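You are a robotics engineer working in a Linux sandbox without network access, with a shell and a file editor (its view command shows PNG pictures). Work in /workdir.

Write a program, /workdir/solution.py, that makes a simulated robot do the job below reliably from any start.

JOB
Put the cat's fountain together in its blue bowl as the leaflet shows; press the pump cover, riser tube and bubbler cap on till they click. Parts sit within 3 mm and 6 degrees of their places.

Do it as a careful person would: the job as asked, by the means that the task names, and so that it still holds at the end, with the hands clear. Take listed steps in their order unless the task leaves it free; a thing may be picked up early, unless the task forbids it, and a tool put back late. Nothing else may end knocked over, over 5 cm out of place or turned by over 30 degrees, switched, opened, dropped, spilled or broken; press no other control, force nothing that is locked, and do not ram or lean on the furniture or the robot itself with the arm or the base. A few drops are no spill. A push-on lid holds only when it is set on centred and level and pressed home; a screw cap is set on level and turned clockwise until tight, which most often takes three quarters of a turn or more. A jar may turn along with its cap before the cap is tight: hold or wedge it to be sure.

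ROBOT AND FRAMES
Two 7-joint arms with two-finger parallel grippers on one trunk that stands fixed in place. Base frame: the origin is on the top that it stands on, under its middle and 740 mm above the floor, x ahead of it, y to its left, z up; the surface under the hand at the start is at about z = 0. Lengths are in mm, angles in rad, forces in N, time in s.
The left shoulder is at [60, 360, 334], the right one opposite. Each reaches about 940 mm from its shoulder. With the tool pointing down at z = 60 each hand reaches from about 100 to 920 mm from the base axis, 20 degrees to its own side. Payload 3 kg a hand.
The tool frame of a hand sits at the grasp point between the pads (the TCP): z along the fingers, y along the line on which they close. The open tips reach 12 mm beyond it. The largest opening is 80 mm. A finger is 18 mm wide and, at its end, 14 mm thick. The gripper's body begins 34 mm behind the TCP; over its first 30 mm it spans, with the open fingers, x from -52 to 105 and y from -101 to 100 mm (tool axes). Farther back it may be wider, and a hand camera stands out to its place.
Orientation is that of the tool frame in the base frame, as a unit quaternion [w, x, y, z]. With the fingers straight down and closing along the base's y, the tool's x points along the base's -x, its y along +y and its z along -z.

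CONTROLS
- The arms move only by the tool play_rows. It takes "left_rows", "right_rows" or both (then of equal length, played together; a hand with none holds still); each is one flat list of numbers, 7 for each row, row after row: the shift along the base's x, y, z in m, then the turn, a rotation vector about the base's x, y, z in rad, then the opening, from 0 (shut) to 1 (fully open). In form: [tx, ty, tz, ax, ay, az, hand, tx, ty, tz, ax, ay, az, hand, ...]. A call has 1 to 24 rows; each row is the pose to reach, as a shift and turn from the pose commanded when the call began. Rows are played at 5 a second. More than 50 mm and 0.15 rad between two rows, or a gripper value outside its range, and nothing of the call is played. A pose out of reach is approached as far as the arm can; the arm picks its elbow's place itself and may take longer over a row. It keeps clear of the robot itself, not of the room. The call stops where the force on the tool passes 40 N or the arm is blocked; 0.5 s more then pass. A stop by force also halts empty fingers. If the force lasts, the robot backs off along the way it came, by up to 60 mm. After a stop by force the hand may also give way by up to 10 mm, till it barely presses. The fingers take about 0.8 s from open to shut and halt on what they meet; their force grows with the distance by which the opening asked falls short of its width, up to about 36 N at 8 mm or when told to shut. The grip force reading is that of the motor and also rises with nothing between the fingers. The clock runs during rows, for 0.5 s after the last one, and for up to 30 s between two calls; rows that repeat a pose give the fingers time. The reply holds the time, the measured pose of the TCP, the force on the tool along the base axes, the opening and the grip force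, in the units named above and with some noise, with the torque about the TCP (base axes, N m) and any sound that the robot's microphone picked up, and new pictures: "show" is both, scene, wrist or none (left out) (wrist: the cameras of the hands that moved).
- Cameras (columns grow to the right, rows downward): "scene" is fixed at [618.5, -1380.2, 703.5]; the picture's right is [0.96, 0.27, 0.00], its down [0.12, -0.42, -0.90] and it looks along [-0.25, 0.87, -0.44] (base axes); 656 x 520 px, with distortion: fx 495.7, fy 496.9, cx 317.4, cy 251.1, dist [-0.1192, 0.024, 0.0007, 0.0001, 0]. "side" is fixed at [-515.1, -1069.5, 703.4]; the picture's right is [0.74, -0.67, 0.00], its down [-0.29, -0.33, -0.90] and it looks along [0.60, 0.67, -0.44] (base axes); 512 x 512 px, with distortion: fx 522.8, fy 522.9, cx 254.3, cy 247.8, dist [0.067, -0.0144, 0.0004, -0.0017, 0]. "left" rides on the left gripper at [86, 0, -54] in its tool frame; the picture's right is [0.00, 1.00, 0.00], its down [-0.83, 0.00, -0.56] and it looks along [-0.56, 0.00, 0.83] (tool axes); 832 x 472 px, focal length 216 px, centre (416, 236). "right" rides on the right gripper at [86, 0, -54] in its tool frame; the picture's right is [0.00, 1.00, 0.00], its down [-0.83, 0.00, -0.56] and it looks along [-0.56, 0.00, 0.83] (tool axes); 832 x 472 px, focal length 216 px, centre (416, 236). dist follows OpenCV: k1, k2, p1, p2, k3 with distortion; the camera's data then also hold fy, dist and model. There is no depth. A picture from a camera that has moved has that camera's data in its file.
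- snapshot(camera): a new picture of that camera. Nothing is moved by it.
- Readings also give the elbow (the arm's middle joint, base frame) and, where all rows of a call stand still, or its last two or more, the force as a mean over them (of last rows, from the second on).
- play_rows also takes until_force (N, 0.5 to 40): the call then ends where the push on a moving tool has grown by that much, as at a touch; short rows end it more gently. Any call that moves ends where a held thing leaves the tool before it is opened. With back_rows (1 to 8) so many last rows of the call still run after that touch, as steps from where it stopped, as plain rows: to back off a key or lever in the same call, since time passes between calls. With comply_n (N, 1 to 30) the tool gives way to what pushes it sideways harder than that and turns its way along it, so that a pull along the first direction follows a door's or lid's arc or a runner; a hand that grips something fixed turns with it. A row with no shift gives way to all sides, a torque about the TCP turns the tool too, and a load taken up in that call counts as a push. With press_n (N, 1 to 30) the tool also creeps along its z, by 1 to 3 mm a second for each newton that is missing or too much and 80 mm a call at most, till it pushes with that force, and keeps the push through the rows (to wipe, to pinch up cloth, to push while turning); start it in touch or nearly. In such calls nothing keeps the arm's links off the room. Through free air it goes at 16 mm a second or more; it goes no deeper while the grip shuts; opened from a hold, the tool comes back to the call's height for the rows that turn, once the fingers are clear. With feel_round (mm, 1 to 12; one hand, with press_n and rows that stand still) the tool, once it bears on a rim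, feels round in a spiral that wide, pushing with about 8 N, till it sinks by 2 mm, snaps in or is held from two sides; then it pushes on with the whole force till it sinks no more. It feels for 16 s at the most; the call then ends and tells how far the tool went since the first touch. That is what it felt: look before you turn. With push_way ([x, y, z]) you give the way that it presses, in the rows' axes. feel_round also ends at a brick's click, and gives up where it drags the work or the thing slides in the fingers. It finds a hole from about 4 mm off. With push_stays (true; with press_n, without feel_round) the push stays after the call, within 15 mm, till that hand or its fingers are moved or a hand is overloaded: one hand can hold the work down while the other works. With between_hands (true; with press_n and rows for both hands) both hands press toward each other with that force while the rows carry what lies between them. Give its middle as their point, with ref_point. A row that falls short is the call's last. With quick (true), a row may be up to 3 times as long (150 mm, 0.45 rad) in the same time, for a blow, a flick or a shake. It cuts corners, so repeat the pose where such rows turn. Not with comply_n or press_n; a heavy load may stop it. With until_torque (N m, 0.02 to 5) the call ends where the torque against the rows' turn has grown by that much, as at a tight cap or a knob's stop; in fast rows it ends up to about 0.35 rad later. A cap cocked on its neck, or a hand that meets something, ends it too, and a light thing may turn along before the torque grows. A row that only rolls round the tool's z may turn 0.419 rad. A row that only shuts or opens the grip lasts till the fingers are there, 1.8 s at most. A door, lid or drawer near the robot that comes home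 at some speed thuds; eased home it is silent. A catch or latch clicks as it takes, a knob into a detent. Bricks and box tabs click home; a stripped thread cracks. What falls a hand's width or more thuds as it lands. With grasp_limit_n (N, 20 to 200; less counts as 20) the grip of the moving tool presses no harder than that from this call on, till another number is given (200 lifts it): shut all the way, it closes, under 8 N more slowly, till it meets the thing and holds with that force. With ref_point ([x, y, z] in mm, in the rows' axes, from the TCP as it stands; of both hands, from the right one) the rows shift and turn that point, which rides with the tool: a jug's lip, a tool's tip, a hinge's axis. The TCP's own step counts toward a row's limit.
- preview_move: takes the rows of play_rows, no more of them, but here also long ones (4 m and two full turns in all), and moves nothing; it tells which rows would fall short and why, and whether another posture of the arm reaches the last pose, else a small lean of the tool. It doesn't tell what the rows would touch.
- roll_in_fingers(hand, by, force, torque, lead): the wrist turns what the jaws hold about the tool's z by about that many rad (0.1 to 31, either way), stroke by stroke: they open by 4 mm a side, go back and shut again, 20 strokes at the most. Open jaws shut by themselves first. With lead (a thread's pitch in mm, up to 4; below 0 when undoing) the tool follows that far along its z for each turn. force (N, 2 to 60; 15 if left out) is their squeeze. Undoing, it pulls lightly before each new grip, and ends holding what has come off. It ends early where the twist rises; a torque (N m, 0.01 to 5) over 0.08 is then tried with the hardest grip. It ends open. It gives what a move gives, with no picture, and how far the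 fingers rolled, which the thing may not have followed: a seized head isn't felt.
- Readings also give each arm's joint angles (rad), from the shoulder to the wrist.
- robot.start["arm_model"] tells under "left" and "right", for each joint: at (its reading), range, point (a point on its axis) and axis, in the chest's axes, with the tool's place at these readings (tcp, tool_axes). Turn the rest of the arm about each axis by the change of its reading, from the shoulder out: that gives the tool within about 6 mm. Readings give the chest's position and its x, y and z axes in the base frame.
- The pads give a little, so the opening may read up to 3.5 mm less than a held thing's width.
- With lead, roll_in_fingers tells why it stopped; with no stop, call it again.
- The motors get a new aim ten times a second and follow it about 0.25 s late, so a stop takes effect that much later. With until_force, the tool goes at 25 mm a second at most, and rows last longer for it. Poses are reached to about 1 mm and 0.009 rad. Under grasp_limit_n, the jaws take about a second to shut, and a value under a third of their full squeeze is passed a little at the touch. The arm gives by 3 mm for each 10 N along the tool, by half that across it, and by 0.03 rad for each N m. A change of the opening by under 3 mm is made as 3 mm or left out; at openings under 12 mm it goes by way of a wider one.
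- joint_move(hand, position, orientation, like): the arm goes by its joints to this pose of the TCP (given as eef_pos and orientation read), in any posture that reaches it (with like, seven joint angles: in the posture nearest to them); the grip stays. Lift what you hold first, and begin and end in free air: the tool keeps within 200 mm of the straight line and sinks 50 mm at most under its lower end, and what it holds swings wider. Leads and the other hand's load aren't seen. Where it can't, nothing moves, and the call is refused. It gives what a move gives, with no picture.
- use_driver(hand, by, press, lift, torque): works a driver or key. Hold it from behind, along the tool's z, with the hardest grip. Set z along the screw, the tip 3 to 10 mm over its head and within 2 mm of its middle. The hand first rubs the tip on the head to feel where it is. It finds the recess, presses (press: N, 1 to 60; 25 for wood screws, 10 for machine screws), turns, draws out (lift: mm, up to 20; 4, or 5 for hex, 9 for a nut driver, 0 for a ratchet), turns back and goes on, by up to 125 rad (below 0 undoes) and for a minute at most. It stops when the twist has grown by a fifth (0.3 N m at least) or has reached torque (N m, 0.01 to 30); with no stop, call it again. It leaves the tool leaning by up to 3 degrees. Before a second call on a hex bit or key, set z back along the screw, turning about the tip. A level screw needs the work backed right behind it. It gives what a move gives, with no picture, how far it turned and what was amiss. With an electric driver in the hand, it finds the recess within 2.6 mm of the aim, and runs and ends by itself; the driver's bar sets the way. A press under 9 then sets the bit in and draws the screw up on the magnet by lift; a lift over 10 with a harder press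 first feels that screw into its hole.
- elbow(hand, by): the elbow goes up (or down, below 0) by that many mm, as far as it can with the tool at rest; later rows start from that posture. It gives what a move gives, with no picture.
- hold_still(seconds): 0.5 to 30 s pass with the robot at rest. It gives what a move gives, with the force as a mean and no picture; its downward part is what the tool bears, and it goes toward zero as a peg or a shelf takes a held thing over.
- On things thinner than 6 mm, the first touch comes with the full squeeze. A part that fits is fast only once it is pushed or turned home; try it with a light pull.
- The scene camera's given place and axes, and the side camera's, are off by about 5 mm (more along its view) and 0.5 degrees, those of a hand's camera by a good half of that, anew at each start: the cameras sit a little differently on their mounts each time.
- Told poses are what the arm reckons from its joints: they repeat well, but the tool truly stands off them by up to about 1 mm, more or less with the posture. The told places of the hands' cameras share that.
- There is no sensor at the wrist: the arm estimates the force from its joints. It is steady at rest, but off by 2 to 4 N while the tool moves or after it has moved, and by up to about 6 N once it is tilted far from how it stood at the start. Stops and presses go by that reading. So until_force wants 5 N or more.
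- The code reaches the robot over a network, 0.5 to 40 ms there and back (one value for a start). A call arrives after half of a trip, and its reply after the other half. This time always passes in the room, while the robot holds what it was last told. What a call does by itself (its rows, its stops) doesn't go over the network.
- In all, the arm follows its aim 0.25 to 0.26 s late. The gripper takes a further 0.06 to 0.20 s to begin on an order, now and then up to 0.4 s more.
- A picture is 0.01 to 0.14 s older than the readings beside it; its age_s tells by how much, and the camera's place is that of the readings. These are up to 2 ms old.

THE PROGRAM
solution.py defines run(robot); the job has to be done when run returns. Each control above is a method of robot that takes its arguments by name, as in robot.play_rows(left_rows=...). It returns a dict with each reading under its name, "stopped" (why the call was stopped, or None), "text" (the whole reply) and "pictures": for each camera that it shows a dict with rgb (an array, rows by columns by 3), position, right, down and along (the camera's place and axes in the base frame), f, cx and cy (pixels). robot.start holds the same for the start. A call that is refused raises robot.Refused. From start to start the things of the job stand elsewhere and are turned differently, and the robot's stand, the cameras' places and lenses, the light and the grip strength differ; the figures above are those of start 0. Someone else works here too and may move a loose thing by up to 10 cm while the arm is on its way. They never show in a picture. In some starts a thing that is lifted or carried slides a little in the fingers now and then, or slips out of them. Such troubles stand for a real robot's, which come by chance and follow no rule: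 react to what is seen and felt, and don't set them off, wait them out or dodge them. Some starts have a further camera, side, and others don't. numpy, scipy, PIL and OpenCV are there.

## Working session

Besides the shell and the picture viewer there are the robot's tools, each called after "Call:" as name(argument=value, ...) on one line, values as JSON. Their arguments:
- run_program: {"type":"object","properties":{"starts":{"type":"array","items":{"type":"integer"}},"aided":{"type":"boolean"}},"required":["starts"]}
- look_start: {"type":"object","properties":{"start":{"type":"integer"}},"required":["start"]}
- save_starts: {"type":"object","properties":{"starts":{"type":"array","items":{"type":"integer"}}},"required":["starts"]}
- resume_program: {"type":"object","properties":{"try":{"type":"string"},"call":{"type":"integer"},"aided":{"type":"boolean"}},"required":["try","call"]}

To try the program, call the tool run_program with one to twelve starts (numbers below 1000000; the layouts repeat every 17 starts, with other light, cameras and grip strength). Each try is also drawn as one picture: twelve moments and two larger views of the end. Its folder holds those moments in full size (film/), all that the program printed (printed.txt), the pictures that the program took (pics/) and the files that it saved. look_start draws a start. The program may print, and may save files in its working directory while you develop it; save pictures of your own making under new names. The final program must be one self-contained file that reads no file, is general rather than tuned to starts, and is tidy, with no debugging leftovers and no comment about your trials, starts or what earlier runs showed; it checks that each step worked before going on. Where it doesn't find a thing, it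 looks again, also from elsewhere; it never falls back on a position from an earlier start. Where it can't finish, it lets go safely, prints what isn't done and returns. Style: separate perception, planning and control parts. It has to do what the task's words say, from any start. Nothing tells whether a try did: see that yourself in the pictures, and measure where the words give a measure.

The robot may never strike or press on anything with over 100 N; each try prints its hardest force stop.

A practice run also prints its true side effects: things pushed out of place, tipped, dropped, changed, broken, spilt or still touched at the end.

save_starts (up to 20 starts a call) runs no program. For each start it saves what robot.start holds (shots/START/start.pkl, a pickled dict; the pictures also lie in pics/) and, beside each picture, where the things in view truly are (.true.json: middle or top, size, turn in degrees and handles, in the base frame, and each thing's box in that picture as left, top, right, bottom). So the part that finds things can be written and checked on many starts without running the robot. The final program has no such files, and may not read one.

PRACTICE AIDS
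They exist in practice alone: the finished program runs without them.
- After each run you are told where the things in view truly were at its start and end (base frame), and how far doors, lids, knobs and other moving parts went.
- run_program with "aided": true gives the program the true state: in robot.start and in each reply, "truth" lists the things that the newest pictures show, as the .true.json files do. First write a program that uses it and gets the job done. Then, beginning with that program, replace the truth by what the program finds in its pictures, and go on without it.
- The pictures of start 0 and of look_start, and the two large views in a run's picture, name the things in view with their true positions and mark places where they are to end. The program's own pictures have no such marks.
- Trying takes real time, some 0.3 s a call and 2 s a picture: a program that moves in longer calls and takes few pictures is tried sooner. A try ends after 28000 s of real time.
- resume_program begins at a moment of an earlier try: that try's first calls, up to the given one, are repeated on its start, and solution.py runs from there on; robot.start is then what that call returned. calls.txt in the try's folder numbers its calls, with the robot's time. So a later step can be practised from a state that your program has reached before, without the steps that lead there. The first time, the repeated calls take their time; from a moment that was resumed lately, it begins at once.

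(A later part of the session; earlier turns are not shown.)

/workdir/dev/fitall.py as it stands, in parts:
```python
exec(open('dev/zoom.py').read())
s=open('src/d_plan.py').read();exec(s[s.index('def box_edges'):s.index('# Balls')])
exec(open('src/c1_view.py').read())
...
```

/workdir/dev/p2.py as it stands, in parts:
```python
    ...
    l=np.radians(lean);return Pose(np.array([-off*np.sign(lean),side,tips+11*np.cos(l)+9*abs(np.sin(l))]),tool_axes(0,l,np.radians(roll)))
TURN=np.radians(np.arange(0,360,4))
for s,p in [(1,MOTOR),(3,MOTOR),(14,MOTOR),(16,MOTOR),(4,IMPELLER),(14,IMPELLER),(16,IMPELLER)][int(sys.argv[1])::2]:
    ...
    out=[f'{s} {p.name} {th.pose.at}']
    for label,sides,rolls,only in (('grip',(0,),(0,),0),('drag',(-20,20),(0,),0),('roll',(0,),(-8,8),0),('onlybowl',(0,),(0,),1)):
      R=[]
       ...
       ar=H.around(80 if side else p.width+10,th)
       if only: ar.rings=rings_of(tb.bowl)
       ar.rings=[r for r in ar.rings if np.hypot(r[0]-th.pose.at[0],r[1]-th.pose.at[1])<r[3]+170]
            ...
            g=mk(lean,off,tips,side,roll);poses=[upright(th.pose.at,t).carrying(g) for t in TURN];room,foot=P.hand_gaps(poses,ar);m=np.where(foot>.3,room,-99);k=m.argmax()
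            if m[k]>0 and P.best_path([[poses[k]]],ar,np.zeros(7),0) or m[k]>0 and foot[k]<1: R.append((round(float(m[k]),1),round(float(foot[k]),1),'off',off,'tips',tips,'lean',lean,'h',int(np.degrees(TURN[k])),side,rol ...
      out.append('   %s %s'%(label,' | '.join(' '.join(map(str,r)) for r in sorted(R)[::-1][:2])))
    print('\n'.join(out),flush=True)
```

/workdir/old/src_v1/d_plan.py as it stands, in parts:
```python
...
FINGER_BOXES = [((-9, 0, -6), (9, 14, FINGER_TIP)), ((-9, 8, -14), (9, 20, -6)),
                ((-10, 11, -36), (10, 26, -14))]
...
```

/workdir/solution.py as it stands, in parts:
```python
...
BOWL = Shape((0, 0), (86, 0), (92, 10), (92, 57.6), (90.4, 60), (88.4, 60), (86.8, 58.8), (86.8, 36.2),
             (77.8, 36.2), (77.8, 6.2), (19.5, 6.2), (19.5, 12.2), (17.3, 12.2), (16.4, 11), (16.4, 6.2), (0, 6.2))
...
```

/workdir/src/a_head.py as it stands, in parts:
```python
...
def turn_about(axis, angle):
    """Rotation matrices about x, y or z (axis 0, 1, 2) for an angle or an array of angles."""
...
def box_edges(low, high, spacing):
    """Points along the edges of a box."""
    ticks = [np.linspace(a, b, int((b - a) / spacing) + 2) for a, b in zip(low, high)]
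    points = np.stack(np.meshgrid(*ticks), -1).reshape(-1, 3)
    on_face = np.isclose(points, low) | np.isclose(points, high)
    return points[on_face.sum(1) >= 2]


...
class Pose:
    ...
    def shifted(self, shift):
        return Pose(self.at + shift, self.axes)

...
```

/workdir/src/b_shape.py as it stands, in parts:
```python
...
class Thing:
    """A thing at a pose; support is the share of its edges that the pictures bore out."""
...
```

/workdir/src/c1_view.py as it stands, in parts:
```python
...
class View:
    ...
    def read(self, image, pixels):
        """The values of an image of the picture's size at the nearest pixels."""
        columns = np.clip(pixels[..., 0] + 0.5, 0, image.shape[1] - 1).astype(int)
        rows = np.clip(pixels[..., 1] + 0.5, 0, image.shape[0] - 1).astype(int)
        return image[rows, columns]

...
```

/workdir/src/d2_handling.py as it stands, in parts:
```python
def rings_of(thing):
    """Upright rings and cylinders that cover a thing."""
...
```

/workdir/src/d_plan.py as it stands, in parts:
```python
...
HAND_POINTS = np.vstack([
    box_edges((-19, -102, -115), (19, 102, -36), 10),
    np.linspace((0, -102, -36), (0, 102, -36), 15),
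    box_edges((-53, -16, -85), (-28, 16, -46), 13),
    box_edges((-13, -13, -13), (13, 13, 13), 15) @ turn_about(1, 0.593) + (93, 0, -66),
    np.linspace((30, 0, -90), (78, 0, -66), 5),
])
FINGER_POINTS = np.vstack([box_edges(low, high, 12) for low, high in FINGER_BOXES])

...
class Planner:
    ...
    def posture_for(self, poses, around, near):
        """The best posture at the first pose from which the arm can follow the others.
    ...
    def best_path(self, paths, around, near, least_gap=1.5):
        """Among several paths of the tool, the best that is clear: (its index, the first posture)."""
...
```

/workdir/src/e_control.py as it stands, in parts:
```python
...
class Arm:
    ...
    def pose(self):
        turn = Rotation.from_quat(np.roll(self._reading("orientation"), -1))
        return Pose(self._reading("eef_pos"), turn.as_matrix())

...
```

```bash
cd /workdir && python3 - <<'E'
s=open('src/d_plan.py').read()
s=s.replace('''    box_edges((-19, -102, -115), (19, 102, -36), 10),
    np.linspace((0, -102, -36), (0, 102, -36), 15),
    box_edges((-53, -16, -85), (-28, 16, -46), 13),
    box_edges((-13, -13, -13), (13, 13, 13), 15) @ turn_about(1, 0.593) + (93, 0, -66),
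    np.linspace((30, 0, -90), (78, 0, -66), 5),''','''    box_edges((-19, -102, -115), (19, 102, -36), 14),
    *(np.linspace((x, -102, -36), (x, 102, -36), 48) for x in (-19, 19)),
    *(np.linspace((x, 0, -36), (x, 0, -115), 18) for x in (-19, 19)),
    box_edges((-53, -16, -85), (-28, 16, -46), 7),
    box_edges((-13, -13, -13), (13, 13, 13), 7) @ turn_about(1, 0.593) + (93, 0, -66),
    np.linspace((30, 0, -90), (78, 0, -66), 12),''').replace("box_edges(low, high, 12) for low, high in FINGER_BOXES","box_edges(low, high, 8) for low, high in FINGER_BOXES")
open('src/d_plan.py','w').write(s)
s=open('dev/p2.py').read()
s=s.replace("(('grip',(0,),(0,),0),('drag',(-20,20),(0,),0),('roll',(0,),(-8,8),0),('onlybowl',(0,),(0,),1))","(('grip',(0,),(0,),0),('drag',(p.width/2-37,37-p.width/2),(0,),0),('roll',(0,),(-10,10),0),('bowl+44',(0,),(0,),44),('bowl+90',(0,),(0,),90))")
s=s.replace("if only: ar.rings=rings_of(tb.bowl)","if only: ar.rings=rings_of(Thing(BOWL,tb.bowl.pose.shifted((only,0,0))))+ar.rings[4:]").replace("np.arange(0,360,4)","np.arange(0,360,5)")
s=s.replace("if m[k]>0 and P.best_path([[poses[k]]],ar,np.zeros(7),0) or m[k]>0 and foot[k]<1: R.append((","if m[k]>0: R.append((").replace(",side,roll))\n      out",",side,roll,'ik' if P.posture_for([poses[k]],ar,np.zeros(7)) else 'NOIK'))\n      out")
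open('dev/p2.py','w').write(s)
E
python3 dev/p2.py 0 & python3 dev/p2.py 1; wait
```

```text
3 pump motor [ 142. -267.    0.]
   grip 3.2 0.6 off 4 tips 13 lean -54 h 80 0 0 ik | 2.8 1.1 off 8 tips 13 lean -54 h 90 0 0 ik
   drag 7.8 1.8 off 8 tips 13 lean -48 h 90 -21.0 0 ik | 6.9 4.0 off 8 tips 8 lean -48 h 90 -21.0 0 ik
   roll 4.7 6.1 off 8 tips 13 lean 37 h 245 0 -10 ik | 4.0 2.7 off 8 tips 8 lean -48 h 95 0 -10 ik
   bowl+44 13.0 1.1 off 8 tips 13 lean 33 h 195 0 0 ik | 10.6 6.5 off 8 tips 13 lean -54 h 65 0 0 ik
   bowl+90 13.0 1.2 off 4 tips 13 lean 33 h 215 0 0 ik | 13.0 0.5 off 8 tips 13 lean 33 h 190 0 0 ik
1 pump motor [ 173. -330.    0.]
   grip 
   drag 2.8 1.0 off 4 tips 13 lean 33 h 175 -21.0 0 ik | 2.5 0.4 off 8 tips 13 lean 29 h 175 -21.0 0 ik
   roll 
   bowl+44 2.2 3.5 off 8 tips 13 lean 37 h 210 0 0 ik | 0.8 2.3 off 8 tips 8 lean 37 h 215 0 0 ik
   bowl+90 13.0 1.4 off 8 tips 13 lean 33 h 200 0 0 ik | 10.9 1.8 off 8 tips 13 lean -54 h 0 0 0 ik
16 pump motor [ 167. -311.    0.]
   grip 1.4 1.0 off 8 tips 13 lean 37 h 175 0 0 ik
   drag 13.0 0.4 off 8 tips 13 lean 25 h 170 -21.0 0 ik | 11.9 0.4 off 8 tips 13 lean 29 h 170 -21.0 0 ik
   roll 6.3 1.1 off 8 tips 13 lean 33 h 175 0 -10 ik | 1.3 0.4 off 8 tips 8 lean 33 h 165 0 -10 ik
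   bowl+44 9.9 2.3 off 8 tips 13 lean 33 h 205 0 0 ik | 7.4 3.0 off 4 tips 13 lean 37 h 205 0 0 ik
   bowl+90 13.0 1.3 off 8 tips 13 lean 33 h 195 0 0 ik | 10.9 0.8 off 8 tips 13 lean -54 h 5 0 0 ik
14 pump motor [ 154. -266.    0.]
   grip 13.0 3.7 off 8 tips 13 lean -48 h 85 0 0 ik | 13.0 0.8 off 4 tips 13 lean -48 h 85 0 0 ik
   drag 13.0 3.1 off 8 tips 13 lean 33 h 255 -21.0 0 ik | 13.0 1.2 off 4 tips 13 lean 25 h 185 -21.0 0 ik
   roll 9.0 4.4 off 8 tips 13 lean -48 h 90 0 -10 ik | 9.0 1.6 off 4 tips 13 lean -48 h 90 0 -10 ik
   bowl+44 13.0 9.7 off 8 tips 13 lean 33 h 190 0 0 ik | 13.0 6.3 off 4 tips 13 lean 33 h 190 0 0 ik
   bowl+90 13.0 5.5 off 4 tips 13 lean 33 h 185 0 0 ik | 13.0 3.6 off 8 tips 13 lean 33 h 180 0 0 ik
14 impeller [ 152. -415.    4.]
   grip 
   drag 7.2 1.3 off 8 tips 13 lean 29 h 170 27.5 0 ik | 3.7 0.4 off 8 tips 13 lean 33 h 170 27.5 0 ik
   roll 3.6 0.3 off 8 tips 18.5 lean 37 h 165 0 10 ik | 0.8 0.4 off 8 tips 18.5 lean 41 h 135 0 10 ik
   bowl+44 13.9 2.3 off 8 tips 18.5 lean 37 h 150 0 0 ik | 9.9 2.3 off 8 tips 13 lean 37 h 150 0 0 ik
   bowl+90 13.9 1.3 off 8 tips 18.5 lean 37 h 135 0 0 ik | 12.9 4.4 off 8 tips 18.5 lean -60 h 325 0 0 ik
4 impeller [ 143. -429.    4.]
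   grip 
   drag 12.6 0.8 off 8 tips 18.5 lean 29 h 160 27.5 0 ik | 12.2 1.0 off 8 tips 18.5 lean -54 h 310 -27.5 0 ik
   roll 8.7 0.5 off 8 tips 18.5 lean 33 h 140 0 10 ik | 5.8 1.3 off 4 tips 18.5 lean 37 h 140 0 10 ik
   bowl+44 13.9 2.1 off 8 tips 18.5 lean 37 h 150 0 0 ik | 13.1 0.6 off 4 tips 18.5 lean 37 h 140 0 0 ik
   bowl+90 13.9 2.1 off 8 tips 18.5 lean 37 h 150 0 0 ik | 13.1 0.6 off 4 tips 18.5 lean 37 h 140 0 0 ik
16 impeller [ 152. -414.    4.]
   grip 
   drag 7.2 0.7 off 8 tips 13 lean 29 h 170 27.5 0 ik | 3.7 0.4 off 8 tips 13 lean 33 h 170 27.5 0 ik
   roll 3.5 0.8 off 8 tips 18.5 lean 37 h 140 0 10 ik | 0.4 0.8 off 8 tips 18.5 lean 41 h 140 0 10 ik
   bowl+44 13.9 2.0 off 8 tips 18.5 lean 37 h 150 0 0 ik | 9.9 2.0 off 8 tips 13 lean 37 h 150 0 0 ik
   bowl+90 13.9 0.7 off 8 tips 18.5 lean 37 h 135 0 0 ik | 12.9 3.9 off 8 tips 18.5 lean -60 h 325 0 0 ik
```

```bash
cd /workdir && ls && wc -l src/*.py
```

```text
build.py
dev
kin.py
kin2.py
old
pics
runs
shots
solution.py
src
start0
tools_truth.py
  115 src/a_head.py
  218 src/b_shape.py
  110 src/c1_view.py
  105 src/c2_fit.py
   91 src/c3_survey.py
  148 src/d2_handling.py
  279 src/d_plan.py
   73 src/e_control.py
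 1139 total
```

```bash
cd /workdir && cat src/a_head.py src/b_shape.py
```

```text
"""Assemble the cat fountain in its bowl, in the order of the leaflet.

The right arm does the work and sees with its hand camera.  The file has five parts:
the catalogue of parts, perception, planning, control, and the job that ties them together.
Lengths are in mm, angles in rad and forces in N, in the base frame unless said otherwise.
"""
import re
from dataclasses import dataclass, field, replace
from itertools import islice

import cv2
import numpy as np
from scipy.ndimage import gaussian_filter, maximum_filter, minimum_filter
from scipy.optimize import least_squares
from scipy.sparse.csgraph import dijkstra
from scipy.spatial.transform import Rotation

UP = np.array([0.0, 0.0, 1.0])


class Trouble(Exception):
    """A step did not go as it should."""


def turn_about(axis, angle):
    """Rotation matrices about x, y or z (axis 0, 1, 2) for an angle or an array of angles."""
    angle = np.asarray(angle, float)
    i, j = (axis + 1) % 3, (axis + 2) % 3
    matrix = np.zeros(angle.shape + (3, 3))
    matrix[..., axis, axis] = 1.0
    matrix[..., i, i] = matrix[..., j, j] = np.cos(angle)
    matrix[..., j, i] = np.sin(angle)
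    matrix[..., i, j] = -np.sin(angle)
    return matrix


def unit(vectors):
    return vectors / np.maximum(np.linalg.norm(vectors, axis=-1, keepdims=True), 1e-9)


def apart(points, place):
    """Level distance."""
    return np.linalg.norm((points - place)[..., :2], axis=-1)


def circle(radius, height, count=8):
    return turn_about(2, np.linspace(0, 2 * np.pi, count, endpoint=False)) @ (radius, 0, height)


def box_edges(low, high, spacing):
    """Points along the edges of a box."""
    ticks = [np.linspace(a, b, int((b - a) / spacing) + 2) for a, b in zip(low, high)]
    points = np.stack(np.meshgrid(*ticks), -1).reshape(-1, 3)
    on_face = np.isclose(points, low) | np.isclose(points, high)
    return points[on_face.sum(1) >= 2]


@dataclass(frozen=True, eq=False)
class Pose:
    """A frame: its origin, and its axes as the columns of a matrix."""
    at: np.ndarray
    axes: np.ndarray = field(default_factory=lambda: np.eye(3))

    def to_outer(self, points):
        return np.asarray(points, float) @ self.axes.T + self.at

    def to_inner(self, points):
        return (np.asarray(points, float) - self.at) @ self.axes

    def carrying(self, inner):
        """The outer pose of a frame that is given in this one."""
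        return Pose(self.to_outer(inner.at), self.axes @ inner.axes)

    def inverse(self):
        return Pose(-self.at @ self.axes, self.axes.T)

    def shifted(self, shift):
        return Pose(self.at + shift, self.axes)

    def moved(self, shift, turn):
        """Shifted, and turned about its own origin by a rotation vector, in outer axes."""
        return Pose(self.at + shift, Rotation.from_rotvec(turn).as_matrix() @ self.axes)

    def step_to(self, other):
        """The shift and the rotation vector that lead to another pose."""
        return other.at - self.at, Rotation.from_matrix(other.axes @ self.axes.T).as_rotvec()

    def line_to(self, other, spacing):
        """Poses along the straight way to another pose, without this one."""
        shift, turn = self.step_to(other)
        count = int(max(np.linalg.norm(shift) / spacing, np.linalg.norm(turn) / 0.12)) + 1
        return [self.moved(shift * k / count, turn * k / count) for k in range(1, count + 1)]


def tool_axes(heading, lean=0.0, roll=0.0):
    """Axes of a tool that points down, with its camera looking along the heading.

    A positive lean swings the fingers towards the heading and lowers the camera;
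    the roll then raises one end of the gripper's body.
    """
    return turn_about(2, heading) @ turn_about(1, np.pi - lean) @ turn_about(0, roll)


def heading_of(axes):
    """The heading of a tool, as tool_axes takes it."""
    return np.arctan2(-axes[0, 1], axes[1, 1])


def yaw_of(pose):
    """The heading of an upright frame."""
    return np.arctan2(pose.axes[1, 0], pose.axes[0, 0])


def upright(at, heading=0.0):
    return Pose(np.array(at, float), turn_about(2, heading))


# ======================================================================================
# The parts
# ======================================================================================

FULL_OPENING = 80.0
FINGER_TIP = 11.0
FINGER_HALF_WIDTH = 9.0
FINGER_BOXES = [((-9, 0, -6), (9, 14, FINGER_TIP)), ((-9, 8, -14), (9, 20, -6)), ((-10, 11, -36), (10, 26, -14))]


class Shape:
    """A solid of revolution, given by the (radius, height) corners of its section."""
    CELL = 0.25
    period = 0.0

    def __init__(self, *corners):
        self.body = self
        self.corners = np.array(corners, float)
        self.radius, self.height = self.corners.max(axis=0)
        cells = np.round(self.corners / self.CELL).astype(np.int32) + (0, 1)
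        section = cv2.fillPoly(np.zeros(cells.max(axis=0)[::-1] + 2, np.uint8), [cells], 1)
        self.section = cv2.erode(section, np.ones((3, 3))) > 0

    def contains(self, points):
        rows, columns = self.section.shape
        out = np.hypot(points[..., 0], points[..., 1]) / self.CELL + 0.5
        up = points[..., 2] / self.CELL + 1.5
        return self.section[np.clip(up, 0, rows - 1).astype(int), np.minimum(out, columns - 1).astype(int)]

    def edges(self, eye, spacing):
        """Points on the creases and on the contour as seen from the eye, and their tangents."""
        points, tangents = [], []
        for (r, z), (next_r, next_z) in zip(self.corners, np.roll(self.corners, -1, axis=0)):
            if r == 0:
                continue
            angles = np.linspace(0, 2 * np.pi, int(np.clip(6.3 * r / spacing, 8, 120)), endpoint=False)
            points.append(turn_about(2, angles) @ (r, 0, z))
            tangents.append(turn_about(2, angles)[:, :, 1])
            count = int(abs(next_z - z) / spacing)
            if count == 0:
                continue
            side = np.array([next_r - r, 0, next_z - z])
            cosine = (r + (eye[2] - z) * side[0] / side[2]) / max(np.hypot(*eye[:2]), 1e-6)
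            if abs(cosine) < 1:
                line = (r, 0, z) + side * (np.arange(count)[:, None] + 0.5) / count
                for turn in turn_about(2, np.arctan2(eye[1], eye[0]) + np.arccos(cosine) * np.array([1, -1])):
                    points.append(line @ turn.T)
                    tangents.append(np.tile(turn @ unit(side), (count, 1)))
        return np.vstack(points), np.vstack(tangents)


class Block:
    """A box between two corners."""

    def __init__(self, low, high):
        self.low, self.high = np.array(low, float), np.array(high, float)

    def contains(self, points):
        return ((points > self.low + 0.2) & (points < self.high - 0.2)).all(-1)

    def edges(self, eye, spacing):
        points = box_edges(self.low, self.high, spacing)
        along = ~(np.isclose(points, self.low) | np.isclose(points, self.high))
        return points[along.any(1)], along[along.any(1)].astype(float)


class Holes:
    """Small round holes in a level face."""

    def __init__(self, radius, centres):
        self.radius, self.centres = radius, np.array(centres, float)

    def contains(self, points):
        return np.zeros(points.shape[:-1], bool)

    def edges(self, eye, spacing):
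        turns = turn_about(2, np.linspace(0, 2 * np.pi, int(np.clip(9 * self.radius / spacing, 4, 12)), endpoint=False))
        points = self.centres[:, None] + turns @ (self.radius, 0, 0)
        return points.reshape(-1, 3), np.tile(turns[:, :, 1], (len(self.centres), 1))


class Compound:
    """A round body with features that repeat about its axis."""

    def __init__(self, body, repeats, features):
        self.body, self.radius, self.height = body, body.radius, body.height
        self.period = 2 * np.pi / repeats
        self.members = [(body, upright((0, 0, 0)))] + [
            (shape, upright((0, 0, 0), self.period * k).carrying(pose))
            for shape, pose in features for k in range(repeats)]

    def contains(self, points):
        return np.any([shape.contains(pose.to_inner(points)) for shape, pose in self.members], axis=0)

    def edges(self, eye, spacing):
        found = [(pose, *shape.edges(pose.to_inner(eye), spacing)) for shape, pose in self.members]
        return (np.vstack([pose.to_outer(points) for pose, points, _ in found]),
                np.vstack([tangents @ pose.axes.T for pose, _, tangents in found]))


def ring(inner, outer, bottom, top):
    return Shape((inner, bottom), (outer, bottom), (outer, top), (inner, top))


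# Colours, against the white of the gripper: the middle and the spread of
# log(red / green), log(blue / green) and log(brightness).
WOOD = (0.31, -0.28, -0.9), (0.11, 0.13, 0.9)
BLUE = (-0.38, 0.20, -0.9), (0.15, 0.10, 0.7)
BLACK = (0.02, -0.02, -1.7), (0.09, 0.09, 0.45)
GREY = (0.01, 0.00, -0.75), (0.07, 0.07, 0.45)
WHITE = (0.03, -0.05, -0.3), (0.07, 0.08, 0.45)
STEEL = (0.03, -0.05, -0.5), (0.07, 0.08, 0.8)
GREEN = (-0.60, -0.08, -0.8), (0.25, 0.10, 0.6)
PINK = (0.47, 0.16, -0.5), (0.16, 0.09, 0.7)
YELLOW = (0.14, -1.00, -0.5), (0.10, 0.30, 0.5)


@dataclass(frozen=True, eq=False)
class Kind:
    """What a thing looks like; bulk lists the (radius, top) of the cylinders that cover it."""
    name: str
    colour: tuple
    shape: Shape
    bulk: tuple


@dataclass(frozen=True, eq=False)
class Part(Kind):
    """A part of the fountain: how it is held, and where it ends in the bowl."""
    width: float          # between the pads
    tips: float           # height of the fingers' lowest point over its foot
    entry: float          # height of its foot over the table where the fit begins
    seat: float           # height of its foot over the table when it is home
    leans: tuple = (0,)   # of the tool, in degrees, in the order of choice
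    clicks: bool = False
    soft: bool = False

    @property
    def opening(self):
        return min(self.width + 16, FULL_OPENING)

    @property
    def rise(self):
        """How far above its grip the fingers are well clear of it."""
        return max(22.0, self.shape.height - self.tips + 12)

    def grip(self, lean):
        """The pose of the tool in the part's frame, for a lean in degrees."""
        lean = np.radians(lean)
        reach = FINGER_TIP * np.cos(lean) + FINGER_HALF_WIDTH * abs(np.sin(lean))
        return Pose((self.tips + reach) * UP, tool_axes(0.0, lean))


@dataclass(frozen=True, eq=False)
class Thing:
    """A thing at a pose; support is the share of its edges that the pictures bore out."""
    kind: Kind
    pose: Pose
    support: float = 1.0

    @property
    def middle(self):
        return self.pose.to_outer(self.kind.shape.height / 2 * UP)

    @property
    def tilt(self):
        return np.arccos(np.clip(self.pose.axes[2, 2], -1, 1))

    def overlaps(self, other):
        return apart(self.middle, other.middle) < self.kind.shape.radius + other.kind.shape.radius - 6


BOWL = Kind("bowl", BLUE,
            Shape((0, 0), (86, 0), (92, 10), (92, 57.6), (90.4, 60), (88.4, 60), (86.8, 58.8), (86.8, 36.2),
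                  (77.8, 36.2), (77.8, 6.2), (19.5, 6.2), (19.5, 12.2), (17.3, 12.2), (16.4, 11), (16.4, 6.2),
                  (0, 6.2)),
            bulk=((92, 60),))
STAND = Kind("impeller stand", WHITE, Shape((0, 0), (19, 0), (19, 4), (9, 4), (9, 11), (6.3, 11), (6.3, 4), (0, 4)),
             bulk=((19, 4), (9, 11)))
IN_STAND = upright((0, 0, 4))
WELL_AT = upright((55, 0, 0))
WELL_HOLES = Holes(2.7, [(0, 0, 3), *circle(12, 3, 6)])
RIB = Block((34, -1.2, 3), (85.5, 1.2, 6))
VANE = Block((2.6, -0.6, 18.2), (9.5, 0.6, 26.8))

MOTOR = Part("pump motor", BLACK,
             Shape((0, 0), (15, 0), (16, 1), (16, 18), (12.6, 18), (12.6, 21), (11.5, 22), (6.6, 22), (5.5, 20.8),
                   (5.5, 5.5), (0, 5.5)),
             bulk=((16, 22),), width=32, tips=11, entry=12, seat=6)
IMPELLER = Part("impeller", WHITE,
                Compound(Shape((0, 0), (5, 0), (5, 16.6), (9.3, 16.6), (9.3, 18.2), (2.7, 18.2), (2.7, 26.8),
                               (0, 26.8)), 6, [(VANE, upright((0, 0, 0)))]),
                bulk=((9.5, 27),), width=19, tips=18.5, entry=28, seat=11.5, leans=(0, 10, 15))
COVER = Part("pump cover", GREY,
             Shape((13, 0), (16, 0), (16, 18), (15, 19), (6, 19), (6, 28), (5, 29), (3.9, 29), (3.9, 17), (13, 17)),
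             bulk=((16, 19), (6, 29)), width=32, tips=5, entry=28, seat=24, clicks=True)
FOAM = Part("foam sleeve", BLACK, ring(20, 27.5, 0, 26),
            bulk=((27.5, 26),), width=55, tips=13, entry=12, seat=6, soft=True, leans=(0, -10))
RISER = Part("riser tube", WHITE,
             Shape((6, 0), (9, 0), (9, 62), (6.3, 62.4), (6.3, 69), (5.3, 70), (3.7, 70), (3.7, 10)),
             bulk=((9, 70),), width=18, tips=33, entry=53, seat=43, clicks=True)
HOLDER = Part("filter holder", WHITE,
              Compound(Shape((17.4, 0), (86.5, 0), (86.5, 3), (21.1, 3), (21.1, 22), (17.4, 22)), 2,
                       [(ring(20.6, 24, 3, 9.5), WELL_AT), (WELL_HOLES, WELL_AT),
                        (RIB, upright((0, 0, 0), np.pi / 3)), (RIB, upright((0, 0, 0), -np.pi / 3))]),
              bulk=((86.5, 10), (21, 22)), width=42, tips=11.5, entry=60, seat=36, leans=(-47, -52))
CARTRIDGE = Part("charcoal cartridge", GREEN, Shape((0, 0), (19, 0), (20, 1), (20, 14.6), (17.3, 16), (0, 16)),
                 bulk=((20, 16),), width=40, tips=8.8, entry=46, seat=39, leans=(15, 10, 20, 0))
DISC = Part("drinking disc", STEEL,
            Shape((9.4, 0), (17, 0), (17, 3), (84, 3), (81, 6), (14, 6), (14, 22), (9.4, 22)),
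            bulk=((84, 6), (14, 22)), width=28, tips=8, entry=105, seat=54, leans=(-47, -52))
CUP = Part("spout cup", PINK, Shape((9.4, 0), (14.4, 0), (27, 17.3), (27, 28), (12, 22.6), (12, 28), (9.4, 28)),
           bulk=((27, 28),), width=54, tips=12, entry=105, seat=76, leans=(0, -10, 10))
CAP = Part("bubbler cap", YELLOW, Shape((6.5, 0), (12, 0), (12, 12.3), (8, 16), (0, 16), (0, 10), (6.5, 10)),
           bulk=((12, 16),), width=24, tips=2.5, entry=113, seat=105, clicks=True)
STEPS = [MOTOR, IMPELLER, COVER, FOAM, RISER, HOLDER, CARTRIDGE, CARTRIDGE, DISC, CUP, CAP]
```

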